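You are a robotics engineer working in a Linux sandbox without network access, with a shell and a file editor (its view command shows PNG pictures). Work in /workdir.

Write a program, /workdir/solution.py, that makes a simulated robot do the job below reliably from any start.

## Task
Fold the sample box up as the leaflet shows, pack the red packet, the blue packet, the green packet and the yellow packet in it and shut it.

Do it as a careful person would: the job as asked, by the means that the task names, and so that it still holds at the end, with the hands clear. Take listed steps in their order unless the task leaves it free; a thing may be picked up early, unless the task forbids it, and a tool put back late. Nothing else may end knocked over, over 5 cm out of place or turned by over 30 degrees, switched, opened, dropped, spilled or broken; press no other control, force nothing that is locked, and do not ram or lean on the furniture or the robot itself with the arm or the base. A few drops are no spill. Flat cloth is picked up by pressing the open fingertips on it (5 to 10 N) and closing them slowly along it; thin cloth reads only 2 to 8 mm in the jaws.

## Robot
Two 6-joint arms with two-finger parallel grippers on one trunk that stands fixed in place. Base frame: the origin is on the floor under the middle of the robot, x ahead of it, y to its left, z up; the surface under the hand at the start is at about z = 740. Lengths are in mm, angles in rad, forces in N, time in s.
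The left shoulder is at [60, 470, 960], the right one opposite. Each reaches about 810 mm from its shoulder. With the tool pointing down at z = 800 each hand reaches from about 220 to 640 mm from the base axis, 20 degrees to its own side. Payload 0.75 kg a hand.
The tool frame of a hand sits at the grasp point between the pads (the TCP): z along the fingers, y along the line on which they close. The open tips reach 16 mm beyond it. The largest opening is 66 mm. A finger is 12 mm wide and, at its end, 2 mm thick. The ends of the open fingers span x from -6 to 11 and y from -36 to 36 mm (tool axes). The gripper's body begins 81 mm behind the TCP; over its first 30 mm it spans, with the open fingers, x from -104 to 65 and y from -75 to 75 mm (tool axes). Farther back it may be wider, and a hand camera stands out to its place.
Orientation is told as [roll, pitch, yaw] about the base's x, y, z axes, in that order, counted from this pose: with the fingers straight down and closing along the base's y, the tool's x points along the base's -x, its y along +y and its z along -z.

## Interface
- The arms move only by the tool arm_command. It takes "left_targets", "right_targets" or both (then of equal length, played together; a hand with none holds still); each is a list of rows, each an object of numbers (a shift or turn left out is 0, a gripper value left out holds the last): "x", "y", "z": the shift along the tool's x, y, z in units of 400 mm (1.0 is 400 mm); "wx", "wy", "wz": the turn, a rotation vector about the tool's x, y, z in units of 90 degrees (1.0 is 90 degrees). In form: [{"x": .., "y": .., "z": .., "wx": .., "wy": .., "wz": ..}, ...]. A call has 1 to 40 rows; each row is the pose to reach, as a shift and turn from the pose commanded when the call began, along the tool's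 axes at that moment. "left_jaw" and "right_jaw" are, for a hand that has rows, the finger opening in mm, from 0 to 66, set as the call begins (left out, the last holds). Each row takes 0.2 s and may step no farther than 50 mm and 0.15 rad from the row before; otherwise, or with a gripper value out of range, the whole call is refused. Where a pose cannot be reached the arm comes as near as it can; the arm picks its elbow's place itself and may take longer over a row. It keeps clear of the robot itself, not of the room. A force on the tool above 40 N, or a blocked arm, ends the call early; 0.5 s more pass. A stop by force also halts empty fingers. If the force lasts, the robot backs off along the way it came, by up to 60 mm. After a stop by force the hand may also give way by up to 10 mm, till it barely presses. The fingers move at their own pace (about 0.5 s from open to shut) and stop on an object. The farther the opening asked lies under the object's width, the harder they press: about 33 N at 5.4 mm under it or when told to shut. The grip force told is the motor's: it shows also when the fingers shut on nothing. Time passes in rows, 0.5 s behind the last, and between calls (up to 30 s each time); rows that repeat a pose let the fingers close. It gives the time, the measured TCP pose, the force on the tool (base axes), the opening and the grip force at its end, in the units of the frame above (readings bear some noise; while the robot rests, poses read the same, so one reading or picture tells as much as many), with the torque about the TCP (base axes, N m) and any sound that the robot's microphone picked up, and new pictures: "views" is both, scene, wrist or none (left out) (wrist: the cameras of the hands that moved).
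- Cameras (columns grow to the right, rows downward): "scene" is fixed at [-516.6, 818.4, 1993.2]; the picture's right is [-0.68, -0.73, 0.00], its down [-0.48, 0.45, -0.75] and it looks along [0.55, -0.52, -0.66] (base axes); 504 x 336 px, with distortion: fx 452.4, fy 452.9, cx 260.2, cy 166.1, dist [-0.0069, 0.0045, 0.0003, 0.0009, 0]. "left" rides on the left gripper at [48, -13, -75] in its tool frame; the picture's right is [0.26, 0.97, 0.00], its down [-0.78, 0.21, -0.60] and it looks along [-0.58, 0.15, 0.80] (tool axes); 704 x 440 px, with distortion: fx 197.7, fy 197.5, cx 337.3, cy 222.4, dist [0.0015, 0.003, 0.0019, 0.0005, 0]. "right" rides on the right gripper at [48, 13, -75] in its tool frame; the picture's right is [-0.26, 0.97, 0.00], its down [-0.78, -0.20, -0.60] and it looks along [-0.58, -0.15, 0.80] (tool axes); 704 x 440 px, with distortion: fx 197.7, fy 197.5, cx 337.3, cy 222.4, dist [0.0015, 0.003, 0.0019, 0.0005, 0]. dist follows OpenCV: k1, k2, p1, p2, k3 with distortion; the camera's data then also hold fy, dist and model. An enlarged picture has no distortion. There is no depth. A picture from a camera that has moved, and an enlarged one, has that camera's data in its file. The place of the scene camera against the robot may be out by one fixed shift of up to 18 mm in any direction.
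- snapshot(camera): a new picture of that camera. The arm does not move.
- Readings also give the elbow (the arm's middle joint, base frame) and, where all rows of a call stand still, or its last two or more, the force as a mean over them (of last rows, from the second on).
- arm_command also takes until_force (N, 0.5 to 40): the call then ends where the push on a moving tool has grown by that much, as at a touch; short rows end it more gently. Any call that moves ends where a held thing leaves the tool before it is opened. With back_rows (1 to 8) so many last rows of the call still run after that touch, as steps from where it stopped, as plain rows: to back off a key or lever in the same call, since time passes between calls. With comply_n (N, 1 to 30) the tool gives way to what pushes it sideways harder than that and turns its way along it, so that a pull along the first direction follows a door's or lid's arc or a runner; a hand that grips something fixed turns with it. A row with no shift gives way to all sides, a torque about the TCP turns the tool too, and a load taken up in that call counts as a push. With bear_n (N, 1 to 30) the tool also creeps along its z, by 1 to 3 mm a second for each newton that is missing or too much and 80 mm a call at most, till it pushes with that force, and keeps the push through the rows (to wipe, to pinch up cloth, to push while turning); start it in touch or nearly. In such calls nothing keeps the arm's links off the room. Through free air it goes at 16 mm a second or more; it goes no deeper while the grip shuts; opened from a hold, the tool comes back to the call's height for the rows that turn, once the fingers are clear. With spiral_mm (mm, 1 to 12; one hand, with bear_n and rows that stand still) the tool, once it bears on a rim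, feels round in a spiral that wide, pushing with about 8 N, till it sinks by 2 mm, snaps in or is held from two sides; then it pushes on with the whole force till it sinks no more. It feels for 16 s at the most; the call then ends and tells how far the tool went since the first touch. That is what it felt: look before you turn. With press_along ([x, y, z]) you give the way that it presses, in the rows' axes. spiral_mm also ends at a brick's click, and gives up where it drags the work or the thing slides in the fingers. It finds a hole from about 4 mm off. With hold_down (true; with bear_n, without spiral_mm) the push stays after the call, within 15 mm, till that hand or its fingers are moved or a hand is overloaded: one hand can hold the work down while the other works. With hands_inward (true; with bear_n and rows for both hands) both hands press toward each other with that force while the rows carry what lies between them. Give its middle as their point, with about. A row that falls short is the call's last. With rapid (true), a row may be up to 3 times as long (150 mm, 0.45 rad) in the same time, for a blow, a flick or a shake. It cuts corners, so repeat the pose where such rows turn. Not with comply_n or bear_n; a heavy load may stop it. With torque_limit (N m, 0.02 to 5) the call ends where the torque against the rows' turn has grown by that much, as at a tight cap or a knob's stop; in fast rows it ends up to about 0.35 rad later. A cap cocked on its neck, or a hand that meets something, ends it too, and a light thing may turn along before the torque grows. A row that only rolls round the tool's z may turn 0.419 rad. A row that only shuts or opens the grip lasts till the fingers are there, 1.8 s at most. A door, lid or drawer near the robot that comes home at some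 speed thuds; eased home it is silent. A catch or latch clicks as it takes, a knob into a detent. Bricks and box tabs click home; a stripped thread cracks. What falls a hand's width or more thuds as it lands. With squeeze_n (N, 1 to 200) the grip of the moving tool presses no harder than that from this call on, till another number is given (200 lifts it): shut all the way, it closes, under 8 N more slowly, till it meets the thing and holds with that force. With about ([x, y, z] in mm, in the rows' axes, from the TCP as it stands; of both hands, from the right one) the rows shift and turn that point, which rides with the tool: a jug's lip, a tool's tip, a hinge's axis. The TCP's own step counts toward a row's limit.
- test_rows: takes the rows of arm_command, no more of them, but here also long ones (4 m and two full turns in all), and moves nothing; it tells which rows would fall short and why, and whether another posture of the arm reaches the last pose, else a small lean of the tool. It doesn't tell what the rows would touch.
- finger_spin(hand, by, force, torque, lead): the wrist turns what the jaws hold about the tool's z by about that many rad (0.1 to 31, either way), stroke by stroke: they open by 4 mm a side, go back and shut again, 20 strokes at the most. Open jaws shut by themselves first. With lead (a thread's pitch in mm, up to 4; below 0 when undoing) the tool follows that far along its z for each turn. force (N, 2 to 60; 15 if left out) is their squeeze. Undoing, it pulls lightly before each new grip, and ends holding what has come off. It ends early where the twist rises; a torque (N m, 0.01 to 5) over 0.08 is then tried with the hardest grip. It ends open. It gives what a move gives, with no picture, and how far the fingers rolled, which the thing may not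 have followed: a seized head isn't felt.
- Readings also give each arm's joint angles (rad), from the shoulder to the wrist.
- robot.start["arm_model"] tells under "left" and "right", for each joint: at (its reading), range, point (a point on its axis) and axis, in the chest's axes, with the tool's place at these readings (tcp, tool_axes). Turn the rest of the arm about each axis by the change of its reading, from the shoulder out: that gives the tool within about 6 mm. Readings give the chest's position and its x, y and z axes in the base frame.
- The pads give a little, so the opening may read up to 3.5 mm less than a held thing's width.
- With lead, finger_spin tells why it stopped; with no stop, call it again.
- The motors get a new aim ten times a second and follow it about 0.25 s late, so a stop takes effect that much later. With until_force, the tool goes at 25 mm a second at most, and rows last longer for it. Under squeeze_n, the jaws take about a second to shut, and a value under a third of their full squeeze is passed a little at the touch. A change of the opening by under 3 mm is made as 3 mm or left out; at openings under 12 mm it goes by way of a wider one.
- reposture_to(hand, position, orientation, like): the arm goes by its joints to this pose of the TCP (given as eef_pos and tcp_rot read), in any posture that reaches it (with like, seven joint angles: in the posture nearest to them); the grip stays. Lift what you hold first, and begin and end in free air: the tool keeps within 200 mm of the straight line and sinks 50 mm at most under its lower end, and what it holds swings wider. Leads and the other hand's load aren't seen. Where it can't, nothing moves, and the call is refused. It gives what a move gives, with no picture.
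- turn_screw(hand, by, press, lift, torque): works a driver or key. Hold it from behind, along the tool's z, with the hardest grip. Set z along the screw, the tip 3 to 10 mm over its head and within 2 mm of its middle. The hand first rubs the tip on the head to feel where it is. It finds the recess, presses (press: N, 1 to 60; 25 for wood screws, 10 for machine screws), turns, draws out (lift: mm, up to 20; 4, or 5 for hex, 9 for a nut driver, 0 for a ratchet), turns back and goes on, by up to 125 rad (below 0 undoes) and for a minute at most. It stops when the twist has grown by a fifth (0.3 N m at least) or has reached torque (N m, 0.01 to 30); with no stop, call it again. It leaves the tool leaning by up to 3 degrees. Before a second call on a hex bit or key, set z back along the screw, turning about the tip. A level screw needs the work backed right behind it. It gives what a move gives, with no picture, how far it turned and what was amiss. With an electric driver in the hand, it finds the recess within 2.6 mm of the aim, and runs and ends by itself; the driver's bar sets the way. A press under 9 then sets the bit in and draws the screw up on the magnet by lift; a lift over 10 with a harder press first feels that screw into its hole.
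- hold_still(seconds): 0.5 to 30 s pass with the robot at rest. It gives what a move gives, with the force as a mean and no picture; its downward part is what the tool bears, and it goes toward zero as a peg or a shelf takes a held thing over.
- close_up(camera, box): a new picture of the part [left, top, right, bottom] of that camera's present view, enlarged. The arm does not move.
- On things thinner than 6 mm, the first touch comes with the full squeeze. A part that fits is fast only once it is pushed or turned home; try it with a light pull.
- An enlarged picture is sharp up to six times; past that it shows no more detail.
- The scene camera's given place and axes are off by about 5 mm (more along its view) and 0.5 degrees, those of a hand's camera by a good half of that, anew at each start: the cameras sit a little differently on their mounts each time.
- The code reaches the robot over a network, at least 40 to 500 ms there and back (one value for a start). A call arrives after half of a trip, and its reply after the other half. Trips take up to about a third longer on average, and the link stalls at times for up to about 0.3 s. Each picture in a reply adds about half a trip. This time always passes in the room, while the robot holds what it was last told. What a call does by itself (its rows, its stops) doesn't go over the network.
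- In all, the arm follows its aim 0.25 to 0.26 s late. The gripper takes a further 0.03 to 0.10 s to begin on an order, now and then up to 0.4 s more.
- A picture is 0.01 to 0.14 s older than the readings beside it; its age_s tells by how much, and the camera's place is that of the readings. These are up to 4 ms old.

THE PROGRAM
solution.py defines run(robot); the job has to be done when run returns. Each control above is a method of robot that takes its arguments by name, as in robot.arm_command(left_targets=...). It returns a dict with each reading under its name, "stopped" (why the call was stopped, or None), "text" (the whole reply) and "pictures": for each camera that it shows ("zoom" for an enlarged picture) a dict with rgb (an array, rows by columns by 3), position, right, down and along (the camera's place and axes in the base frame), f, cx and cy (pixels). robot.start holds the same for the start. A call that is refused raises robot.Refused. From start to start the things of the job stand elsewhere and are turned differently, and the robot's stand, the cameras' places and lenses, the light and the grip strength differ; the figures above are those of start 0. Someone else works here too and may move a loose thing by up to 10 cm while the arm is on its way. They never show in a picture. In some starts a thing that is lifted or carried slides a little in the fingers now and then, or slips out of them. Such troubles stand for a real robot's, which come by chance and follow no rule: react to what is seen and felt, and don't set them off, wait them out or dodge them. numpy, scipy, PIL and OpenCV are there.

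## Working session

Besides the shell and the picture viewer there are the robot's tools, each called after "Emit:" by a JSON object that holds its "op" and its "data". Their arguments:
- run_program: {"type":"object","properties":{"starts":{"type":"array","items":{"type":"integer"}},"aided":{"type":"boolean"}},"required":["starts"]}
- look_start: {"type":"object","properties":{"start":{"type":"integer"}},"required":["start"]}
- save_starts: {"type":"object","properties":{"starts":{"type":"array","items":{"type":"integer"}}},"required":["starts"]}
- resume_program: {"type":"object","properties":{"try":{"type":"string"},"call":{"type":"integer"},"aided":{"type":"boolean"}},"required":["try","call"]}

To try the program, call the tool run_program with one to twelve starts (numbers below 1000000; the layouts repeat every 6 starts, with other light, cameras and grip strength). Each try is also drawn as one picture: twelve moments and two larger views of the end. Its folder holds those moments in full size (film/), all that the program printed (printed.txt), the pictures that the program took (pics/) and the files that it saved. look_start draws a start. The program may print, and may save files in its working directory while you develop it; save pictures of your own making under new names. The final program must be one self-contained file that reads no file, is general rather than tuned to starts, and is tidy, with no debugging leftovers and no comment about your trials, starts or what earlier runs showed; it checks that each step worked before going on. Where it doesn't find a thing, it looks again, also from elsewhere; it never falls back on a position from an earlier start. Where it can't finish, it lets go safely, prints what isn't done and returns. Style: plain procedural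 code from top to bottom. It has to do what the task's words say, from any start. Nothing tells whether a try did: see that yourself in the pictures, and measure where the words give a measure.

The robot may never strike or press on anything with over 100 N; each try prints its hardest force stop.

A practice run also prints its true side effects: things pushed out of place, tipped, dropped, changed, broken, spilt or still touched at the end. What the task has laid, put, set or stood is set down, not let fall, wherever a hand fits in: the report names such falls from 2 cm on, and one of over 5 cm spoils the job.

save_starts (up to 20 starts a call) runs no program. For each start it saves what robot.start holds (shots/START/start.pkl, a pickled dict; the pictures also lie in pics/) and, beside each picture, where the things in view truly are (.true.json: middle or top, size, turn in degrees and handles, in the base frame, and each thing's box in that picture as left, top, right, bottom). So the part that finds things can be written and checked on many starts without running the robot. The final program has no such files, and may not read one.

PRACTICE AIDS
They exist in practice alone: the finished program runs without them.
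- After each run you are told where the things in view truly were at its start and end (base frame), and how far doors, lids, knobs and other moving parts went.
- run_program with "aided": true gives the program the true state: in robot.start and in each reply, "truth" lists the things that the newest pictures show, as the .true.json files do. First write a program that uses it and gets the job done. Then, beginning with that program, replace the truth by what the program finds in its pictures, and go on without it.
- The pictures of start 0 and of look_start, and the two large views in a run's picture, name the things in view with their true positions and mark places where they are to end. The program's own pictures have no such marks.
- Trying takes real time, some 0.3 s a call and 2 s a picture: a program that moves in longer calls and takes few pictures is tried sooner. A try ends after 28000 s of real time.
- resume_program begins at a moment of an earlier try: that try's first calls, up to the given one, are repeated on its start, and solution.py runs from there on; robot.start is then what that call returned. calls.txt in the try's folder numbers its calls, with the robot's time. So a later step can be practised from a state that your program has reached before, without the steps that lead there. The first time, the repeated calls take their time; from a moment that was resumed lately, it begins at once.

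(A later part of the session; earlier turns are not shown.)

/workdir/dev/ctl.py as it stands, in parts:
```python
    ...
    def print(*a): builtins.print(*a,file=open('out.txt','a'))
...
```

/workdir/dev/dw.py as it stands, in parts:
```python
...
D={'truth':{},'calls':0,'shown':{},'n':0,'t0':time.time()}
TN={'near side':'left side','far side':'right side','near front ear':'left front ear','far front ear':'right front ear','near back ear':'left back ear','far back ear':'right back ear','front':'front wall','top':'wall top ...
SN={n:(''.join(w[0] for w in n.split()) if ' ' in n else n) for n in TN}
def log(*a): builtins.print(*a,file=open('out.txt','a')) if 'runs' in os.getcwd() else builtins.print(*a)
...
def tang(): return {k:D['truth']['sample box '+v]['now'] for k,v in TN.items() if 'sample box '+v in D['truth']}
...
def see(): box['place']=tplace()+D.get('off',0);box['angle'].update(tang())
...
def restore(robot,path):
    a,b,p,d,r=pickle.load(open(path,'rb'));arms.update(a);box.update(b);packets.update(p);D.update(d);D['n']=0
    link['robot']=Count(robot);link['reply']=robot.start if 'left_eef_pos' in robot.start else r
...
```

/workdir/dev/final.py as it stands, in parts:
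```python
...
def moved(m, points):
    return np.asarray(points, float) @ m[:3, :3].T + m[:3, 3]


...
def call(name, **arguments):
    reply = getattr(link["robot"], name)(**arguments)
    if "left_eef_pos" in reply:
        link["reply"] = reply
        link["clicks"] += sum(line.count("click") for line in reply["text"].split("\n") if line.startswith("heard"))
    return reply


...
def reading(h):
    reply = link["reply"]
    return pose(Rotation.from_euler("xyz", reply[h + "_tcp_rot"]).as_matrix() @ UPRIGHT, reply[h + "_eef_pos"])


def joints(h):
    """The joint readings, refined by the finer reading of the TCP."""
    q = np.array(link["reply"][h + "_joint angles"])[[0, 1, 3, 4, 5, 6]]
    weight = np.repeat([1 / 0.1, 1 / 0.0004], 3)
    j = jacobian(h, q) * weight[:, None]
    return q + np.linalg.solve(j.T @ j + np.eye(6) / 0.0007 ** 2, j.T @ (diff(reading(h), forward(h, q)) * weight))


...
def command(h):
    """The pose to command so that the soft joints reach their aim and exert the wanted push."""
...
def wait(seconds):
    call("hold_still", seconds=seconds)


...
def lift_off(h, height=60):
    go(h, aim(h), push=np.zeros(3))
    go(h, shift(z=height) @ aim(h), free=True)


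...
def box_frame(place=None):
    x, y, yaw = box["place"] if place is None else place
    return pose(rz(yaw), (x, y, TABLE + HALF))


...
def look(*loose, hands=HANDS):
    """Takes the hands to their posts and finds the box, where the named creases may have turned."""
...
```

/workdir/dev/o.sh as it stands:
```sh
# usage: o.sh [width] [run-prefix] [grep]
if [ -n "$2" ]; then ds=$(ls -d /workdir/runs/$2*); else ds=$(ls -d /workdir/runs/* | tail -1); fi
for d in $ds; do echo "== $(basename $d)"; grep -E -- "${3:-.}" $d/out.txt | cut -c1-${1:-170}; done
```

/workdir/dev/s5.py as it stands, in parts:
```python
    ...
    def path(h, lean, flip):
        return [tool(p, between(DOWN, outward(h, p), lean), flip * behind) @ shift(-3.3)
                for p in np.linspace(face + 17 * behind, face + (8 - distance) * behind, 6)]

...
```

Emit:
{"op": "resume_program", "data": {"try": "072_start24", "call": 502, "aided": true}}

```text
start 24: the program ran to its end; ended at 1374 s after 19 calls; force stops 0; side effects: none; picture: runs/074_start24/film.png
truly, at the start (base frame, mm): sample box middle [478.0, 32.0, 741.0], turned -2.0 degrees; red packet middle [391.0, -224.0, 753.0], turned 9.0 degrees; sample box inside top [478.0, 34.0, 743.0], turned -2.0 degrees; blue packet middle [383.0, -301.0, 753.0], turned -2.0 degrees; green packet middle [496.0, -220.0, 753.0], turned 4.0 degrees; yellow packet middle [574.0, -291.0, 753.0], turned -6.0 degrees; sample box left side middle [351.0, 37.0, 741.0], turned to 0.0 degrees (shut 90.0, open 0.0); sample box left back ear middle [356.0, 143.0, 741.0], turned to 0.0 degrees (shut 90.0, open 0.0); sample box left front ear middle [347.0, -70.0, 741.0], turned to -0.0 degrees (shut 90.0, open 0.0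); sample box inner wall middle [471.0, -131.0, 741.0], turned to -0.0 degrees (shut 90.0, open 0.0); sample box back wall middle [482.0, 139.0, 741.0], turned to -0.0 degrees (shut 90.0, open 0.0); sample box wall top middle [472.0, -103.0, 741.0], turned to -0.0 degrees (shut 90.0, open 0.0); sample box front wall middle [474.0, -75.0, 741.0], turned to -0.0 degrees (shut 90.0, open 0.0); sample box left lid wing middle [370.0, 248.0, 741.0], turned to 0.0 degrees (shut 90.0, open 0.0); sample box lid middle [486.0, 240.0, 741.0], turned to 0.0 degrees (shut 90.0, open 0.0); sample box right side middle [604.0, 27.0, 741.0], turned to 0.0 degrees (shut 90.0, open 0.0)
truly, at the end (base frame, mm): sample box inside top [405.0, -13.0, 743.0], turned 16.0 degrees; sample box lid middle [404.0, -9.0, 788.0], turned to 92.7 degrees (shut 90.0, open 0.0); sample box wall top middle [427.0, -90.0, 792.0], turned to 79.6 degrees (shut 90.0, open 0.0); sample box front wall middle [428.0, -93.0, 767.0], turned to 89.5 degrees (shut 90.0, open 0.0); sample box inner wall middle [426.0, -86.0, 768.0], turned to 99.4 degrees (shut 90.0, open 0.0); sample box lid flap middle [425.0, -83.0, 764.0], turned to 87.5 degrees (shut 90.0, open 0.0); sample box back wall middle [382.0, 64.0, 767.0], turned to 89.8 degrees (shut 90.0, open 0.0); sample box left side middle [307.0, -43.0, 767.0], turned to 89.5 degrees (shut 90.0, open 0.0); sample box right side middle [503.0, 14.0, 767.0], turned to 89.5 degrees (shut 90.0, open 0.0); leaflet middle [751.0, 142.0, 873.0], turned -79.0 degrees
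truly, parts that move: sample box left side turns from 90 (shut) to 0 (open) degrees: 0 at the start, 0 to 89.5 on the way, 89.5 at the end; sample box left back ear turns from 90 (shut) to 0 (open) degrees: 0 at the start, 0 to 0 on the way, 0 at the end; sample box left front ear turns from 90 (shut) to 0 (open) degrees: -0 at the start, -0 to -0 on the way, -0 at the end; sample box inner wall turns from 90 (shut) to 0 (open) degrees: -0 at the start, -0 to 99.4 on the way, 99.4 at the end; sample box back wall turns from 90 (shut) to 0 (open) degrees: -0 at the start, -0 to 90.2 on the way, 89.8 at the end; sample box wall top turns from 90 (shut) to 0 (open) degrees: -0 at the start, -0 to 79.6 on the way, 79.6 at the end; sample box front wall turns from 90 (shut) to 0 (open) degrees: -0 at the start, -0 to 89.5 on the way, 89.5 at the end; sample box left lid wing turns from 90 (shut) to 0 (open) degrees: 0 at the start, 0 to 0 on the way, 0 at the end
```

```bash
cd /workdir; sh dev/o.sh 170 074
```

```text
== 074_start24
start back=90.2 lid=92.2 tuck=88.0 nw=86.4 fw=85.6 ns=89.5 z48.4 [-1.7, 1.3, 7.4] age 0 []
up back=90.2 lid=92.3 tuck=87.9 nw=86.4 fw=85.6 ns=89.5 z48.5 [0.1, -1.0, 5.6] age 0 []
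up back=89.9 lid=92.6 tuck=87.7 nw=86.4 fw=85.6 ns=89.5 z48.7 [2.7, -3.5, 2.8] age 0 []
up back=89.9 lid=92.6 tuck=87.6 nw=86.4 fw=85.6 ns=89.5 z48.5 [4.6, -4.9, 0.8] age 0 []
up back=89.8 lid=92.7 tuck=87.5 nw=86.4 fw=85.6 ns=89.5 z48.8 [2.7, -2.8, -0.5] age 0 []
up back=89.8 lid=92.7 tuck=87.5 nw=86.4 fw=85.6 ns=89.5 z49.1 [2.8, -3.0, -2.3] age 0 []
up back=89.8 lid=92.7 tuck=87.5 nw=86.4 fw=85.6 ns=89.5 z53.3 [3.7, -4.0, -2.5] age 0 []
up back=89.8 lid=92.7 tuck=87.5 nw=86.4 fw=85.6 ns=89.5 z57.7 [3.0, -4.6, -2.5] age 0 []
up back=89.8 lid=92.7 tuck=87.5 nw=86.4 fw=85.6 ns=89.5 z62.1 [3.4, -3.9, -2.8] age 0 []
up back=89.8 lid=92.7 tuck=87.5 nw=86.4 fw=85.6 ns=89.5 z66.8 [2.6, -4.3, -2.8] age 0 []
up back=89.8 lid=92.7 tuck=87.5 nw=86.4 fw=85.6 ns=89.5 z70.9 [2.4, -1.6, -2.4] age 0 []
up back=89.8 lid=92.7 tuck=87.5 nw=86.4 fw=85.6 ns=89.5 z75.6 [1.7, -1.1, -2.7] age 0 []
up back=89.8 lid=92.7 tuck=87.5 nw=86.4 fw=85.6 ns=89.5 z78.6 [0.3, -0.5, -3.0] age 0 []
up back=89.8 lid=92.7 tuck=87.5 nw=86.4 fw=85.6 ns=89.5 z82.6 [1.0, -0.6, -2.7] age 0 []
up back=89.8 lid=92.7 tuck=87.5 nw=86.4 fw=85.6 ns=89.5 z89.0 [0.7, -0.9, -2.8] age 0 []
wait back=89.8 lid=92.7 tuck=87.5 nw=86.4 fw=85.6 ns=89.5 z92.9 [0.6, -1.2, -2.5] age 0 []
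wait back=89.8 lid=92.7 tuck=87.5 nw=86.4 fw=85.6 ns=89.5 z95.5 [0.2, -1.0, -2.9] age 0 []
wait back=89.8 lid=92.7 tuck=87.5 nw=86.4 fw=85.6 ns=89.5 z97.2 [1.0, -1.6, -1.4] age 0 []
```

```bash
cd /workdir; cat > solution.py <<'E'
import sys;sys.path.insert(0,'/workdir/dev')
from dw import *
@guarded
def run(robot):
    restore(robot,'/workdir/runs/071_start24/ck_13.pkl')
    def show(tag):
        t=tang();log(tag,*[f"{SN[n]}={t[n]:.1f}" for n in('back','lid','tuck','near wing','far wing','near side')],f"z{tip('left')[2,3]-740:.1f}",link['reply']['left_force'],'age',D['calls']-D['truth']['sample box back wall']['call'],[l for l in link['reply']['text'].split('\n') if 'heard' in l])
    def up(*ds): call('arm_command',left_targets=[dict(zip('xyz',(reading('left')[:3,:3].T@[0,0,d/400]).tolist())) for d in ds])
    wait(5);show('start')
    up(24);show('up')
    up(27,54,80);show('up')
    for i in range(3): wait(5);show('wait')
E
python3 - <<'E'
import pickle,glob,os
print(os.listdir('/workdir/runs/072_start24'),os.listdir('/workdir/runs/072_start24/film'))
E
```

```text
['film', 'k0597.pkl', 'calls.txt', 'solution.py', 'k0571.pkl', 'k0560.pkl', 'k0516.pkl', 'k0511.pkl', 'ck_13.pkl', 'printed.txt', 'out.txt', 'pics', 'k0509.pkl', 'film.png'] ['05_354s.png', '07_759s.png', '03_179s.png', '01_55s.png', '08_951s.png', '11_1549s.png', '00_0s.png', '10_1377s.png', '02_120s.png', '04_251s.png', '06_549s.png', '09_1118s.png']
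```

Emit:
{"op": "resume_program", "data": {"try": "072_start24", "call": 502, "aided": true}}

```text
start 24: the program ran to its end; ended at 1352 s after 6 calls; force stops 0; side effects: none; picture: runs/075_start24/film.png
truly, at the start (base frame, mm): sample box middle [478.0, 32.0, 741.0], turned -2.0 degrees; red packet middle [391.0, -224.0, 753.0], turned 9.0 degrees; sample box inside top [478.0, 34.0, 743.0], turned -2.0 degrees; blue packet middle [383.0, -301.0, 753.0], turned -2.0 degrees; green packet middle [496.0, -220.0, 753.0], turned 4.0 degrees; yellow packet middle [574.0, -291.0, 753.0], turned -6.0 degrees; sample box left side middle [351.0, 37.0, 741.0], turned to 0.0 degrees (shut 90.0, open 0.0); sample box left back ear middle [356.0, 143.0, 741.0], turned to 0.0 degrees (shut 90.0, open 0.0); sample box left front ear middle [347.0, -70.0, 741.0], turned to -0.0 degrees (shut 90.0, open 0.0); sample box inner wall middle [471.0, -131.0, 741.0], turned to -0.0 degrees (shut 90.0, open 0.0); sample box back wall middle [482.0, 139.0, 741.0], turned to -0.0 degrees (shut 90.0, open 0.0); sample box wall top middle [472.0, -103.0, 741.0], turned to -0.0 degrees (shut 90.0, open 0.0); sample box front wall middle [474.0, -75.0, 741.0], turned to -0.0 degrees (shut 90.0, open 0.0); sample box left lid wing middle [370.0, 248.0, 741.0], turned to 0.0 degrees (shut 90.0, open 0.0); sample box lid middle [486.0, 240.0, 741.0], turned to 0.0 degrees (shut 90.0, open 0.0); sample box right side middle [604.0, 27.0, 741.0], turned to 0.0 degrees (shut 90.0, open 0.0)
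truly, at the end (base frame, mm): sample box inside top [403.0, -11.0, 743.0], turned 16.0 degrees; sample box wall top middle [426.0, -88.0, 792.0], turned to 79.6 degrees (shut 90.0, open 0.0); sample box front wall middle [426.0, -91.0, 767.0], turned to 89.5 degrees (shut 90.0, open 0.0); sample box inner wall middle [424.0, -84.0, 768.0], turned to 99.4 degrees (shut 90.0, open 0.0); sample box lid flap middle [423.0, -81.0, 764.0], turned to 87.7 degrees (shut 90.0, open 0.0); sample box lid middle [402.0, -7.0, 788.0], turned to 92.5 degrees (shut 90.0, open 0.0); sample box left side middle [306.0, -41.0, 767.0], turned to 89.5 degrees (shut 90.0, open 0.0); sample box back wall middle [380.0, 66.0, 767.0], turned to 90.0 degrees (shut 90.0, open 0.0); sample box right side middle [501.0, 16.0, 767.0], turned to 89.5 degrees (shut 90.0, open 0.0); leaflet middle [751.0, 142.0, 873.0], turned -79.0 degrees
truly, parts that move: sample box left side turns from 90 (shut) to 0 (open) degrees: 0 at the start, 0 to 89.5 on the way, 89.5 at the end; sample box left back ear turns from 90 (shut) to 0 (open) degrees: 0 at the start, 0 to 0 on the way, 0 at the end; sample box left front ear turns from 90 (shut) to 0 (open) degrees: -0 at the start, -0 to -0 on the way, -0 at the end; sample box inner wall turns from 90 (shut) to 0 (open) degrees: -0 at the start, -0 to 99.4 on the way, 99.4 at the end; sample box back wall turns from 90 (shut) to 0 (open) degrees: -0 at the start, -0 to 90.3 on the way, 90 at the end; sample box wall top turns from 90 (shut) to 0 (open) degrees: -0 at the start, -0 to 79.6 on the way, 79.6 at the end; sample box front wall turns from 90 (shut) to 0 (open) degrees: -0 at the start, -0 to 89.5 on the way, 89.5 at the end; sample box left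 lid wing turns from 90 (shut) to 0 (open) degrees: 0 at the start, 0 to 0 on the way, 0 at the end
```

```bash
cd /workdir; sh dev/o.sh 170 075
```

```text
== 075_start24
start back=90.3 lid=92.1 tuck=88.1 nw=86.4 fw=85.6 ns=89.5 z48.4 [-1.8, 1.3, 7.5] age 0 []
up back=90.0 lid=92.5 tuck=87.7 nw=86.4 fw=85.6 ns=89.5 z48.9 [1.4, -1.1, -1.4] age 0 []
up back=90.0 lid=92.5 tuck=87.7 nw=86.4 fw=85.6 ns=89.5 z123.1 [-0.3, -0.1, -3.2] age 0 []
wait back=90.0 lid=92.5 tuck=87.7 nw=86.4 fw=85.6 ns=89.5 z125.3 [0.7, -1.2, -2.5] age 0 []
wait back=90.0 lid=92.5 tuck=87.7 nw=86.4 fw=85.6 ns=89.5 z127.6 [0.4, -0.9, -1.8] age 0 []
wait back=90.0 lid=92.5 tuck=87.7 nw=86.4 fw=85.6 ns=89.5 z129.0 [1.1, -1.1, -2.0] age 0 []
```

```bash
cd /workdir; cat > solution.py <<'E'
import sys;sys.path.insert(0,'/workdir/dev')
from dw import *
@guarded
def run(robot):
    restore(robot,'/workdir/runs/071_start24/ck_13.pkl')
    def show(tag):
        t=tang();b=D['truth']
        log(tag,*[f"{SN[n]}={t[n]:.1f}{'?'*(b['sample box '+TN[n]]['call']<D['calls'])}" for n in('back','lid','tuck','near wing','far wing')],f"tot {t['back']+t['lid']:.1f} z{tip('left')[2,3]-740:.1f}",link['reply']['left_force'][2],[l for l in link['reply']['text'].split('\n') if 'heard' in l] or '')
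    def up(*ds): call('arm_command',left_targets=[dict(zip('xyz',(reading('left')[:3,:3].T@[0,0,d/400]).tolist())) for d in ds])
    def total(): t=tang();return t['back']+t['lid']
    call('snapshot',camera='scene');wait(0.5);show('start')
    for goal in (173,175,177,178.5,180,181.5):
        for i in range(30):
            if total()>goal: break
            up(-1.5 if total()>goal-2 else -3)
        wait(2);show(f'at {goal}');z=tip('left')[2,3];t0=total()
        for i in range(30):
            up(3)
            if tip('left')[2,3]>z+12 or total()<170: break
        show('   released')
E
```

```text
(no output)
```

Emit:
{"op": "resume_program", "data": {"try": "072_start24", "call": 498, "aided": true}}

```text
start 24: the program ran to its end; ended at 1469 s after 144 calls; force stops 0; side effects: none; picture: runs/076_start24/film.png
truly, at the start (base frame, mm): sample box middle [478.0, 32.0, 741.0], turned -2.0 degrees; red packet middle [391.0, -224.0, 753.0], turned 9.0 degrees; sample box inside top [478.0, 34.0, 743.0], turned -2.0 degrees; blue packet middle [383.0, -301.0, 753.0], turned -2.0 degrees; green packet middle [496.0, -220.0, 753.0], turned 4.0 degrees; yellow packet middle [574.0, -291.0, 753.0], turned -6.0 degrees; sample box left side middle [351.0, 37.0, 741.0], turned to 0.0 degrees (shut 90.0, open 0.0); sample box left back ear middle [356.0, 143.0, 741.0], turned to 0.0 degrees (shut 90.0, open 0.0); sample box left front ear middle [347.0, -70.0, 741.0], turned to -0.0 degrees (shut 90.0, open 0.0); sample box inner wall middle [471.0, -131.0, 741.0], turned to -0.0 degrees (shut 90.0, open 0.0); sample box back wall middle [482.0, 139.0, 741.0], turned to -0.0 degrees (shut 90.0, open 0.0); sample box wall top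 middle [472.0, -103.0, 741.0], turned to -0.0 degrees (shut 90.0, open 0.0); sample box front wall middle [474.0, -75.0, 741.0], turned to -0.0 degrees (shut 90.0, open 0.0); sample box left lid wing middle [370.0, 248.0, 741.0], turned to 0.0 degrees (shut 90.0, open 0.0); sample box lid middle [486.0, 240.0, 741.0], turned to 0.0 degrees (shut 90.0, open 0.0); sample box right side middle [604.0, 27.0, 741.0], turned to 0.0 degrees (shut 90.0, open 0.0)
truly, at the end (base frame, mm): sample box middle [408.0, -18.0, 741.0], turned 16.0 degrees; red packet middle [439.0, 26.0, 756.0], turned 16.0 degrees; sample box inside top [408.0, -16.0, 743.0], turned 16.0 degrees; blue packet middle [357.0, 3.0, 756.0], turned 17.0 degrees; green packet middle [456.0, -31.0, 756.0], turned 17.0 degrees; yellow packet middle [374.0, -55.0, 756.0], turned 16.0 degrees; sample box lid middle [406.0, -13.0, 789.0], turned to 92.1 degrees (shut 90.0, open 0.0); sample box wall top middle [430.0, -93.0, 792.0], turned to 79.6 degrees (shut 90.0, open 0.0); sample box lid flap middle [428.0, -86.0, 766.0], turned to 88.1 degrees (shut 90.0, open 0.0); sample box inner wall middle [429.0, -90.0, 768.0], turned to 99.4 degrees (shut 90.0, open 0.0); sample box front wall middle [431.0, -96.0, 767.0], turned to 89.5 degrees (shut 90.0, open 0.0); sample box left lid wing middle [313.0, -43.0, 770.0], turned to 87.9 degrees (shut 90.0, open 0.0); sample box back wall middle [385.0, 61.0, 767.0], turned to 89.6 degrees (shut 90.0, open 0.0); sample box left side middle [310.0, -47.0, 767.0], turned to 89.4 degrees (shut 90.0, open 0.0); sample box right lid wing middle [501.0, 12.0, 770.0], turned to 87.9 degrees (shut 90.0, open 0.0); sample box right side middle [506.0, 11.0, 767.0],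 turned to 89.4 degrees (shut 90.0, open 0.0)
truly, parts that move: sample box left side turns from 90 (shut) to 0 (open) degrees: 0 at the start, 0 to 89.4 on the way, 89.4 at the end; sample box left back ear turns from 90 (shut) to 0 (open) degrees: 0 at the start, 0 to 83.5 on the way, 83.5 at the end; sample box left front ear turns from 90 (shut) to 0 (open) degrees: -0 at the start, -0 to -0 on the way, -0 at the end; sample box inner wall turns from 90 (shut) to 0 (open) degrees: -0 at the start, -0 to 99.5 on the way, 99.4 at the end; sample box back wall turns from 90 (shut) to 0 (open) degrees: -0 at the start, -0 to 90.5 on the way, 89.6 at the end; sample box wall top turns from 90 (shut) to 0 (open) degrees: -0 at the start, -0 to 79.6 on the way, 79.6 at the end; sample box front wall turns from 90 (shut) to 0 (open) degrees: -0 at the start, -0 to 89.6 on the way, 89.5 at the end; sample box left lid wing turns from 90 (shut) to 0 (open) degrees: 0 at the start, 0 to 87.9 on the way, 87.9 at the end
```

```bash
cd /workdir; sh dev/o.sh 170 076
```

```text
== 076_start24
start back=89.2 lid=80.1 tuck=95.2 nw=87.4 fw=87.4 tot 169.3 z74.3 0.4 
at 173 back=89.7 lid=83.5 tuck=94.5 nw=87.5 fw=87.5 tot 173.2 z66.8 2.8 
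   released back=89.6 lid=84.6 tuck=93.9 nw=87.6 fw=87.6 tot 174.2 z80.5 -2.3 
at 175 back=89.6 lid=86.5 tuck=92.8 nw=87.6 fw=87.6 tot 176.1 z60.9 3.2 
   released back=89.5 lid=87.6 tuck=91.9 nw=87.7 fw=87.7 tot 177.1 z74.1 -2.9 
at 177 back=89.5 lid=87.6 tuck=91.9 nw=87.7 fw=87.7 tot 177.1 z74.6 -3.3 
   released back=89.5 lid=87.6 tuck=91.9 nw=87.7 fw=87.7 tot 177.1 z88.1 -3.8 
at 178.5 back=89.5 lid=87.6 tuck=91.9 nw=87.7 fw=87.7 tot 177.1 z62.5 2.6 
   released back=89.5 lid=87.6 tuck=91.9 nw=87.7 fw=87.7 tot 177.1 z76.0 -2.7 
at 180 back=89.8 lid=90.7 tuck=89.5 nw=87.8 fw=87.8 tot 180.5 z52.5 4.0 
   released back=89.6 lid=92.1 tuck=88.1 nw=87.9 fw=87.9 tot 181.7 z64.9 -2.8 
at 181.5 back=89.6 lid=92.1 tuck=88.1 nw=87.9 fw=87.9 tot 181.7 z65.3 -2.7 
   released back=89.6 lid=92.1 tuck=88.1 nw=87.9 fw=87.9 tot 181.7 z77.5 -2.6 
```

```bash
cd /workdir; cat > solution.py <<'E'
import sys;sys.path.insert(0,'/workdir/dev')
from dw import *
@guarded
def run(robot):
    restore(robot,'/workdir/runs/071_start24/ck_13.pkl')
    def show(tag):
        t=tang();b=D['truth']
        log(tag,*[f"{SN[n]}={t[n]:.2f}{'?'*(b['sample box '+TN[n]]['call']<D['calls'])}" for n in('back','lid','tuck','near wing','far wing')],f"tot {t['back']+t['lid']:.1f} z{tip('left')[2,3]-740:.1f}",link['reply']['left_force'],b['sample box']['centre'],[l for l in link['reply']['text'].split('\n') if 'heard' in l] or '')
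    B=box_frame()[:3,:3]
    def mv(*ds): call('arm_command',left_targets=[dict(zip('xyz',(reading('left')[:3,:3].T@B@np.array(d)/400).tolist())) for d in ds])
    call('snapshot',camera='scene');wait(0.5);show('start')
    mv((0,0,24));mv((0,0,20));show('off')
    for i in range(4): wait(30);show('wait')
    for d in ((25,0,0),(-25,0,0),(0,25,0),(0,-25,0)):
        mv((0,0,-20),(0,0,-42),(0,0,-42));show('down')
        mv(d,d);show(f'drag {d}')
        mv((0,0,22),(0,0,42),(0,0,42));wait(2);show('up')
E
```

```text
(no output)
```

Emit:
{"op": "resume_program", "data": {"try": "072_start24", "call": 502, "aided": true}}

```text
start 24: the program ran to its end; ended at 1480 s after 24 calls; force stops 0; side effects: none; picture: runs/077_start24/film.png
truly, at the start (base frame, mm): sample box middle [478.0, 32.0, 741.0], turned -2.0 degrees; red packet middle [391.0, -224.0, 753.0], turned 9.0 degrees; sample box inside top [478.0, 34.0, 743.0], turned -2.0 degrees; blue packet middle [383.0, -301.0, 753.0], turned -2.0 degrees; green packet middle [496.0, -220.0, 753.0], turned 4.0 degrees; yellow packet middle [574.0, -291.0, 753.0], turned -6.0 degrees; sample box left side middle [351.0, 37.0, 741.0], turned to 0.0 degrees (shut 90.0, open 0.0); sample box left back ear middle [356.0, 143.0, 741.0], turned to 0.0 degrees (shut 90.0, open 0.0); sample box left front ear middle [347.0, -70.0, 741.0], turned to -0.0 degrees (shut 90.0, open 0.0); sample box inner wall middle [471.0, -131.0, 741.0], turned to -0.0 degrees (shut 90.0, open 0.0); sample box back wall middle [482.0, 139.0, 741.0], turned to -0.0 degrees (shut 90.0, open 0.0); sample box wall top middle [472.0, -103.0, 741.0], turned to -0.0 degrees (shut 90.0, open 0.0); sample box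 front wall middle [474.0, -75.0, 741.0], turned to -0.0 degrees (shut 90.0, open 0.0); sample box left lid wing middle [370.0, 248.0, 741.0], turned to 0.0 degrees (shut 90.0, open 0.0); sample box lid middle [486.0, 240.0, 741.0], turned to 0.0 degrees (shut 90.0, open 0.0); sample box right side middle [604.0, 27.0, 741.0], turned to 0.0 degrees (shut 90.0, open 0.0)
truly, at the end (base frame, mm): sample box inside top [407.0, -10.0, 743.0], turned 14.0 degrees; sample box lid middle [406.0, -7.0, 788.0], turned to 92.9 degrees (shut 90.0, open 0.0); sample box wall top middle [427.0, -88.0, 792.0], turned to 79.6 degrees (shut 90.0, open 0.0); sample box inner wall middle [426.0, -84.0, 768.0], turned to 99.4 degrees (shut 90.0, open 0.0); sample box lid flap middle [425.0, -81.0, 764.0], turned to 87.2 degrees (shut 90.0, open 0.0); sample box front wall middle [428.0, -91.0, 767.0], turned to 89.5 degrees (shut 90.0, open 0.0); sample box left side middle [309.0, -37.0, 767.0], turned to 89.5 degrees (shut 90.0, open 0.0); sample box back wall middle [387.0, 67.0, 767.0], turned to 89.6 degrees (shut 90.0, open 0.0); sample box right side middle [506.0, 13.0, 767.0], turned to 89.5 degrees (shut 90.0, open 0.0); leaflet middle [751.0, 142.0, 873.0], turned -79.0 degrees
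truly, parts that move: sample box left side turns from 90 (shut) to 0 (open) degrees: 0 at the start, 0 to 89.5 on the way, 89.5 at the end; sample box left back ear turns from 90 (shut) to 0 (open) degrees: 0 at the start, 0 to 0 on the way, 0 at the end; sample box left front ear turns from 90 (shut) to 0 (open) degrees: -0 at the start, -0 to -0 on the way, -0 at the end; sample box inner wall turns from 90 (shut) to 0 (open) degrees: -0 at the start, -0 to 99.4 on the way, 99.4 at the end; sample box back wall turns from 90 (shut) to 0 (open) degrees: -0 at the start, -0 to 90.5 on the way, 89.6 at the end; sample box wall top turns from 90 (shut) to 0 (open) degrees: -0 at the start, -0 to 79.6 on the way, 79.6 at the end; sample box front wall turns from 90 (shut) to 0 (open) degrees: -0 at the start, -0 to 89.5 on the way, 89.5 at the end; sample box left lid wing turns from 90 (shut) to 0 (open) degrees: 0 at the start, 0 to 0 on the way, 0 at the end
```

```bash
cd /workdir; sh dev/o.sh 170 077
```

```text
== 077_start24
start back=90.20 lid=92.20 tuck=88.00 nw=86.40? fw=85.60? tot 182.4 z48.4 [-1.7, 1.3, 7.4] [416.0, -18.0, 741.0] 
off back=90.00 lid=92.50 tuck=87.70 nw=86.40? fw=85.60? tot 182.5 z63.1 [0.2, -0.3, -2.7] [416.0, -18.0, 741.0] 
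wait back=90.00 lid=92.50 tuck=87.70 nw=86.40? fw=85.60? tot 182.5 z70.5 [1.1, -0.9, -0.3] [416.0, -18.0, 741.0] 
wait back=90.00 lid=92.50 tuck=87.70 nw=86.40? fw=85.60? tot 182.5 z73.5 [0.0, -0.3, -0.4] [416.0, -18.0, 741.0] 
wait back=90.00 lid=92.50 tuck=87.70 nw=86.40? fw=85.60? tot 182.5 z74.7 [0.6, -0.5, 0.0] [416.0, -18.0, 741.0] 
wait back=90.00 lid=92.50 tuck=87.70 nw=86.40? fw=85.60? tot 182.5 z75.2 [0.3, 0.4, -0.3] [416.0, -18.0, 741.0] 
down back=90.50 lid=92.00 tuck=88.40 nw=86.40? fw=85.60? tot 182.5 z48.2 [-2.1, 1.7, 5.8] [416.0, -18.0, 741.0] 
drag (25, 0, 0) back=90.50 lid=92.00 tuck=88.30 nw=86.40? fw=85.60? tot 182.5 z48.6 [-6.0, 3.2, 6.7] [416.0, -18.0, 741.0] 
up back=90.00 lid=92.50 tuck=87.70 nw=86.40? fw=85.60? tot 182.5 z64.6 [1.0, -1.4, -2.8] [416.0, -18.0, 741.0] 
down back=90.50 lid=92.00 tuck=88.40 nw=86.40? fw=85.60? tot 182.5 z48.3 [-4.8, 6.8, 7.3] [416.0, -18.0, 741.0] 
drag (-25, 0, 0) back=89.90 lid=92.60 tuck=87.70 nw=86.40? fw=85.60? tot 182.5 z48.0 [6.7, -2.3, 4.5] [416.0, -18.0, 741.0] 
up back=89.90 lid=92.60 tuck=87.60 nw=86.40? fw=85.60? tot 182.5 z65.6 [2.6, -3.7, -2.8] [416.0, -18.0, 741.0] 
down back=90.50 lid=92.00 tuck=88.40 nw=86.40? fw=85.60? tot 182.5 z48.3 [-5.0, 6.4, 7.7] [416.0, -18.0, 741.0] 
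drag (0, 25, 0) back=89.60 lid=92.90 tuck=87.30 nw=86.40? fw=85.60? tot 182.5 z48.1 [4.4, -5.1, 5.2] [416.0, -18.0, 741.0] 
up back=89.60 lid=92.90 tuck=87.20 nw=86.40? fw=85.60? tot 182.5 z67.5 [3.1, -2.6, -2.3] [416.0, -18.0, 741.0] 
down back=90.50 lid=92.00 tuck=88.40 nw=86.40? fw=85.60? tot 182.5 z48.1 [-3.9, 4.3, 7.1] [416.0, -18.0, 741.0] 
drag (0, -25, 0) back=90.50 lid=92.00 tuck=88.40 nw=86.40? fw=85.60? tot 182.5 z48.3 [-4.9, 7.7, 7.9] [416.0, -18.0, 741.0] 
up back=89.60 lid=92.90 tuck=87.20 nw=86.40? fw=85.60? tot 182.5 z64.3 [1.4, -1.8, -2.3] [416.0, -18.0, 741.0] 
```

```bash
cd /workdir; cat > solution.py <<'E'
import sys;sys.path.insert(0,'/workdir/dev')
from dw import *
import dw
@guarded
def run(robot):
    restore(robot,'/workdir/runs/071_start24/ck_13.pkl')
    def show(tag):
        t=tang();b=D['truth']
        log(tag,*[f"{SN[n]}={t[n]:.1f}{'?'*(b['sample box '+TN[n]]['call']<D['calls'])}" for n in('back','lid','tuck')],'L',moved(inv(box_frame()),tip('left')[:3,3]),'R',moved(inv(box_frame()),tip('right')[:3,3]),link['reply']['right_force'])
    call('snapshot',camera='scene');wait(0.5);see()
    for h in HANDS: arms[h]['q']=joints(h);arms[h]['push']=DOWN*14*(h=='left');arms[h]['sent']=command(h)
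    old=dw.send
    def send1(commands,**o):
        n=len(next(iter(commands.values())))
        for i in range(0,n,2):
            r=old({h:c[i:i+2] for h,c in commands.items()},**o);show('  s')
        return r
    dw.send=send1
    wait(5);lift_off('left',80);show('lifted')
    box['angle'].update(back=89,lid=92);look('back','lid');show('end')
E
```

```text
(no output)
```

Emit:
{"op": "resume_program", "data": {"try": "072_start24", "call": 502, "aided": true}}

```text
start 24: the program ran to its end; ended at 1371 s after 37 calls; force stops 0; side effects: none; picture: runs/078_start24/film.png
truly, at the start (base frame, mm): sample box middle [478.0, 32.0, 741.0], turned -2.0 degrees; red packet middle [391.0, -224.0, 753.0], turned 9.0 degrees; sample box inside top [478.0, 34.0, 743.0], turned -2.0 degrees; blue packet middle [383.0, -301.0, 753.0], turned -2.0 degrees; green packet middle [496.0, -220.0, 753.0], turned 4.0 degrees; yellow packet middle [574.0, -291.0, 753.0], turned -6.0 degrees; sample box left side middle [351.0, 37.0, 741.0], turned to 0.0 degrees (shut 90.0, open 0.0); sample box left back ear middle [356.0, 143.0, 741.0], turned to 0.0 degrees (shut 90.0, open 0.0); sample box left front ear middle [347.0, -70.0, 741.0], turned to -0.0 degrees (shut 90.0, open 0.0); sample box inner wall middle [471.0, -131.0, 741.0], turned to -0.0 degrees (shut 90.0, open 0.0); sample box back wall middle [482.0, 139.0, 741.0], turned to -0.0 degrees (shut 90.0, open 0.0); sample box wall top middle [472.0, -103.0, 741.0], turned to -0.0 degrees (shut 90.0, open 0.0); sample box front wall middle [474.0, -75.0, 741.0], turned to -0.0 degrees (shut 90.0, open 0.0); sample box left lid wing middle [370.0, 248.0, 741.0], turned to 0.0 degrees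 (shut 90.0, open 0.0); sample box lid middle [486.0, 240.0, 741.0], turned to 0.0 degrees (shut 90.0, open 0.0); sample box right side middle [604.0, 27.0, 741.0], turned to 0.0 degrees (shut 90.0, open 0.0)
truly, at the end (base frame, mm): sample box wall top middle [430.0, -93.0, 792.0], turned to 79.6 degrees (shut 90.0, open 0.0); sample box lid flap middle [427.0, -85.0, 778.0], turned to 89.2 degrees (shut 90.0, open 0.0); sample box front wall middle [431.0, -96.0, 767.0], turned to 89.5 degrees (shut 90.0, open 0.0); sample box inner wall middle [429.0, -89.0, 768.0], turned to 99.4 degrees (shut 90.0, open 0.0); sample box lid middle [405.0, -10.0, 795.0], turned to 90.0 degrees (shut 90.0, open 0.0); sample box right side middle [505.0, 11.0, 767.0], turned to 89.5 degrees (shut 90.0, open 0.0); sample box left side middle [310.0, -46.0, 767.0], turned to 89.5 degrees (shut 90.0, open 0.0); sample box back wall middle [384.0, 62.0, 767.0], turned to 87.2 degrees (shut 90.0, open 0.0)
truly, parts that move: sample box left side turns from 90 (shut) to 0 (open) degrees: 0 at the start, 0 to 89.5 on the way, 89.5 at the end; sample box left back ear turns from 90 (shut) to 0 (open) degrees: 0 at the start, 0 to 0 on the way, 0 at the end; sample box left front ear turns from 90 (shut) to 0 (open) degrees: -0 at the start, -0 to -0 on the way, -0 at the end; sample box inner wall turns from 90 (shut) to 0 (open) degrees: -0 at the start, -0 to 99.4 on the way, 99.4 at the end; sample box back wall turns from 90 (shut) to 0 (open) degrees: -0 at the start, -0 to 90.4 on the way, 87.2 at the end; sample box wall top turns from 90 (shut) to 0 (open) degrees: -0 at the start, -0 to 79.6 on the way, 79.6 at the end; sample box front wall turns from 90 (shut) to 0 (open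) degrees: -0 at the start, -0 to 89.5 on the way, 89.5 at the end; sample box left lid wing turns from 90 (shut) to 0 (open) degrees: 0 at the start, 0 to 0 on the way, 0 at the end
```

```bash
cd /workdir; sh dev/o.sh 170 078; grep -h -B3 -A3 "STOP" runs/072_start24/out.txt | head -0; python3 - <<'E'
import json,glob
for f in sorted(glob.glob('/workdir/runs/072_start24/pics/*'))[:12]: print(f)
E
```

```text
== 078_start24
  s back=88.4 lid=91.6 tuck=88.3 L [-10.8 -30.6  51.8] R [ -4.6 -97.6  90.3] [2.1, 0.6, -2.3]
  s back=87.2 lid=90.0 tuck=89.2 L [ -9.9 -32.7 103.8] R [ -4.4 -97.6  90.5] [1.1, 1.8, -1.3]
  s back=87.2 lid=90.0 tuck=89.2 L [-10.3 -31.1 130.5] R [ -4.3 -97.6  90.6] [2.1, 1.6, -1.8]
lifted back=87.2 lid=90.0 tuck=89.2 L [-10.3 -31.1 130.5] R [ -4.3 -97.6  90.6] [2.1, 1.6, -1.8]
  s back=87.2 lid=90.0 tuck=89.2 L [-10.2 -31.  130.9] R [ -1.6 -98.5 118. ] [-0.1, 0.0, -3.0]
  s back=87.2 lid=90.0 tuck=89.2 L [-10.3 -31.  131.3] R [   1.6 -100.5  137. ] [-0.1, 0.0, -2.0]
  s back=87.2 lid=90.0 tuck=89.2 L [-10.2 -31.2 131.9] R [   4.  -104.7  156. ] [0.3, -0.3, -3.4]
  s back=87.2 lid=90.0 tuck=89.2 L [-10.  -31.3 132.6] R [   6.4 -110.5  175.1] [0.1, 0.7, -2.9]
  s back=87.2 lid=90.0 tuck=89.2 L [ -9.8 -31.5 133.1] R [   8.4 -115.9  193.3] [0.4, 0.4, -2.5]
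  s back=87.2 lid=90.0 tuck=89.2 L [ -9.8 -31.6 133.5] R [   9.8 -124.   212.6] [0.2, -0.1, -2.3]
  s back=87.2 lid=90.0 tuck=89.2 L [ -9.6 -31.7 133.9] R [  10.1 -132.9  232.2] [1.1, 1.3, -2.0]
  s back=87.2 lid=90.0 tuck=89.2 L [ -9.4 -31.9 134.3] R [   9.7 -141.6  250.8] [0.2, 1.2, -3.2]
  s back=87.2 lid=90.0 tuck=89.2 L [ -9.3 -32.1 134.6] R [   7.2 -151.2  269.4] [0.4, 1.0, -2.7]
  s back=87.2 lid=90.0 tuck=89.2 L [ -9.4 -32.2 135.2] R [   4.3 -161.8  288.4] [-0.5, -0.4, -1.6]
  s back=87.2 lid=90.0 tuck=89.2 L [ -9.2 -32.3 135.5] R [   0.  -173.1  307.2] [-0.2, 0.1, -2.1]
  s back=87.2 lid=90.0 tuck=89.2 L [ -9.  -32.4 135.6] R [   0.2 -173.2  307.5] [1.6, 0.8, -1.6]
  s back=87.2 lid=90.0 tuck=89.2 L [ -0.  -19.6 139.4] R [   0.5 -173.4  307.9] [1.4, 0.7, -0.9]
  s back=87.2 lid=90.0 tuck=89.2 L [  9.6  -0.3 157.5] R [   0.5 -173.5  308.2] [1.0, 1.8, -0.6]
  s back=87.2 lid=90.0 tuck=89.2 L [ 16.9  20.4 175.5] R [   0.6 -173.5  308.6] [1.0, 0.8, -1.6]
  s back=87.2 lid=90.0 tuck=89.2 L [ 26.3  40.6 192.2] R [   0.5 -173.5  308.9] [1.0, 0.6, -0.7]
  s back=87.2 lid=90.0 tuck=89.2 L [ 31.8  61.3 207.9] R [   0.6 -173.7  309.6] [0.7, 1.5, -1.4]
  s back=87.2 lid=90.0 tuck=89.2 L [ 35.4  85.1 221.7] R [   0.7 -173.8  309.9] [1.6, 0.9, -1.6]
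  s back=87.2 lid=90.0 tuck=89.2 L [ 38.3 107.2 235.9] R [   0.7 -173.9  310. ] [1.7, 1.1, -0.2]
  s back=87.2 lid=90.0 tuck=89.2 L [ 39.8 130.7 248.9] R [   0.7 -174.   310.2] [2.1, 0.7, -1.3]
  s back=87.2 lid=90.0 tuck=89.2 L [ 39.8 153.6 259.9] R [   0.8 -174.1  310.5] [2.4, 1.7, -0.5]
  s back=87.2 lid=90.0 tuck=89.2 L [ 38.8 178.3 270.2] R [   1.  -174.   310.7] [0.9, 1.0, -0.3]
  s back=87.2 lid=90.0 tuck=89.2 L [ 35.7 200.9 279.3] R [   1.  -174.1  310.9] [1.8, 0.8, -0.3]
  s back=87.2 lid=90.0 tuck=89.2 L [ 31.3 224.4 287.5] R [   1.2 -174.2  311.3] [1.2, 1.0, -0.3]
  s back=87.2 lid=90.0 tuck=89.2 L [ 25.8 248.5 294.4] R [   1.  -174.3  311.4] [2.3, 0.8, 0.3]
  s back=87.2 lid=90.0 tuck=89.2 L [ 19.6 271.1 301.2] R [   1.1 -174.5  311.6] [1.7, 1.9, -0.3]
  s back=87.2 lid=90.0 tuck=89.2 L [ 10.4 294.  304.2] R [   1.2 -174.4  311.9] [1.7, 1.3, 0.5]
  s back=87.2 lid=90.0 tuck=89.2 L [  1.7 316.4 308.6] R [   1.  -174.4  312. ] [0.5, 2.0, -1.2]
  s back=87.2 lid=90.0 tuck=89.2 L [  1.2 316.7 308.5] R [   1.  -174.5  312. ] [1.4, 0.9, -0.5]
look err -8.9,1.3,0.7  | 0.02 | fs=90 back=87 lid=90 tuck=89 box 416,-18,16 c518 t1370 r41 cpu1
end back=87.2 lid=90.0 tuck=89.2 L [ 13.2 313.  308.5] R [   7.1 -178.2  312. ] [1.4, 0.9, -0.5]
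/workdir/runs/072_start24/pics/537_right.json
/workdir/runs/072_start24/pics/537_right.png
/workdir/runs/072_start24/pics/565_left.json
/workdir/runs/072_start24/pics/565_left.png
/workdir/runs/072_start24/pics/566_right.json
/workdir/runs/072_start24/pics/566_right.png
/workdir/runs/072_start24/pics/567_left.json
/workdir/runs/072_start24/pics/567_left.png
/workdir/runs/072_start24/pics/568_right.json
/workdir/runs/072_start24/pics/568_right.png
/workdir/runs/072_start24/pics/573_left.json
/workdir/runs/072_start24/pics/573_left.png
```

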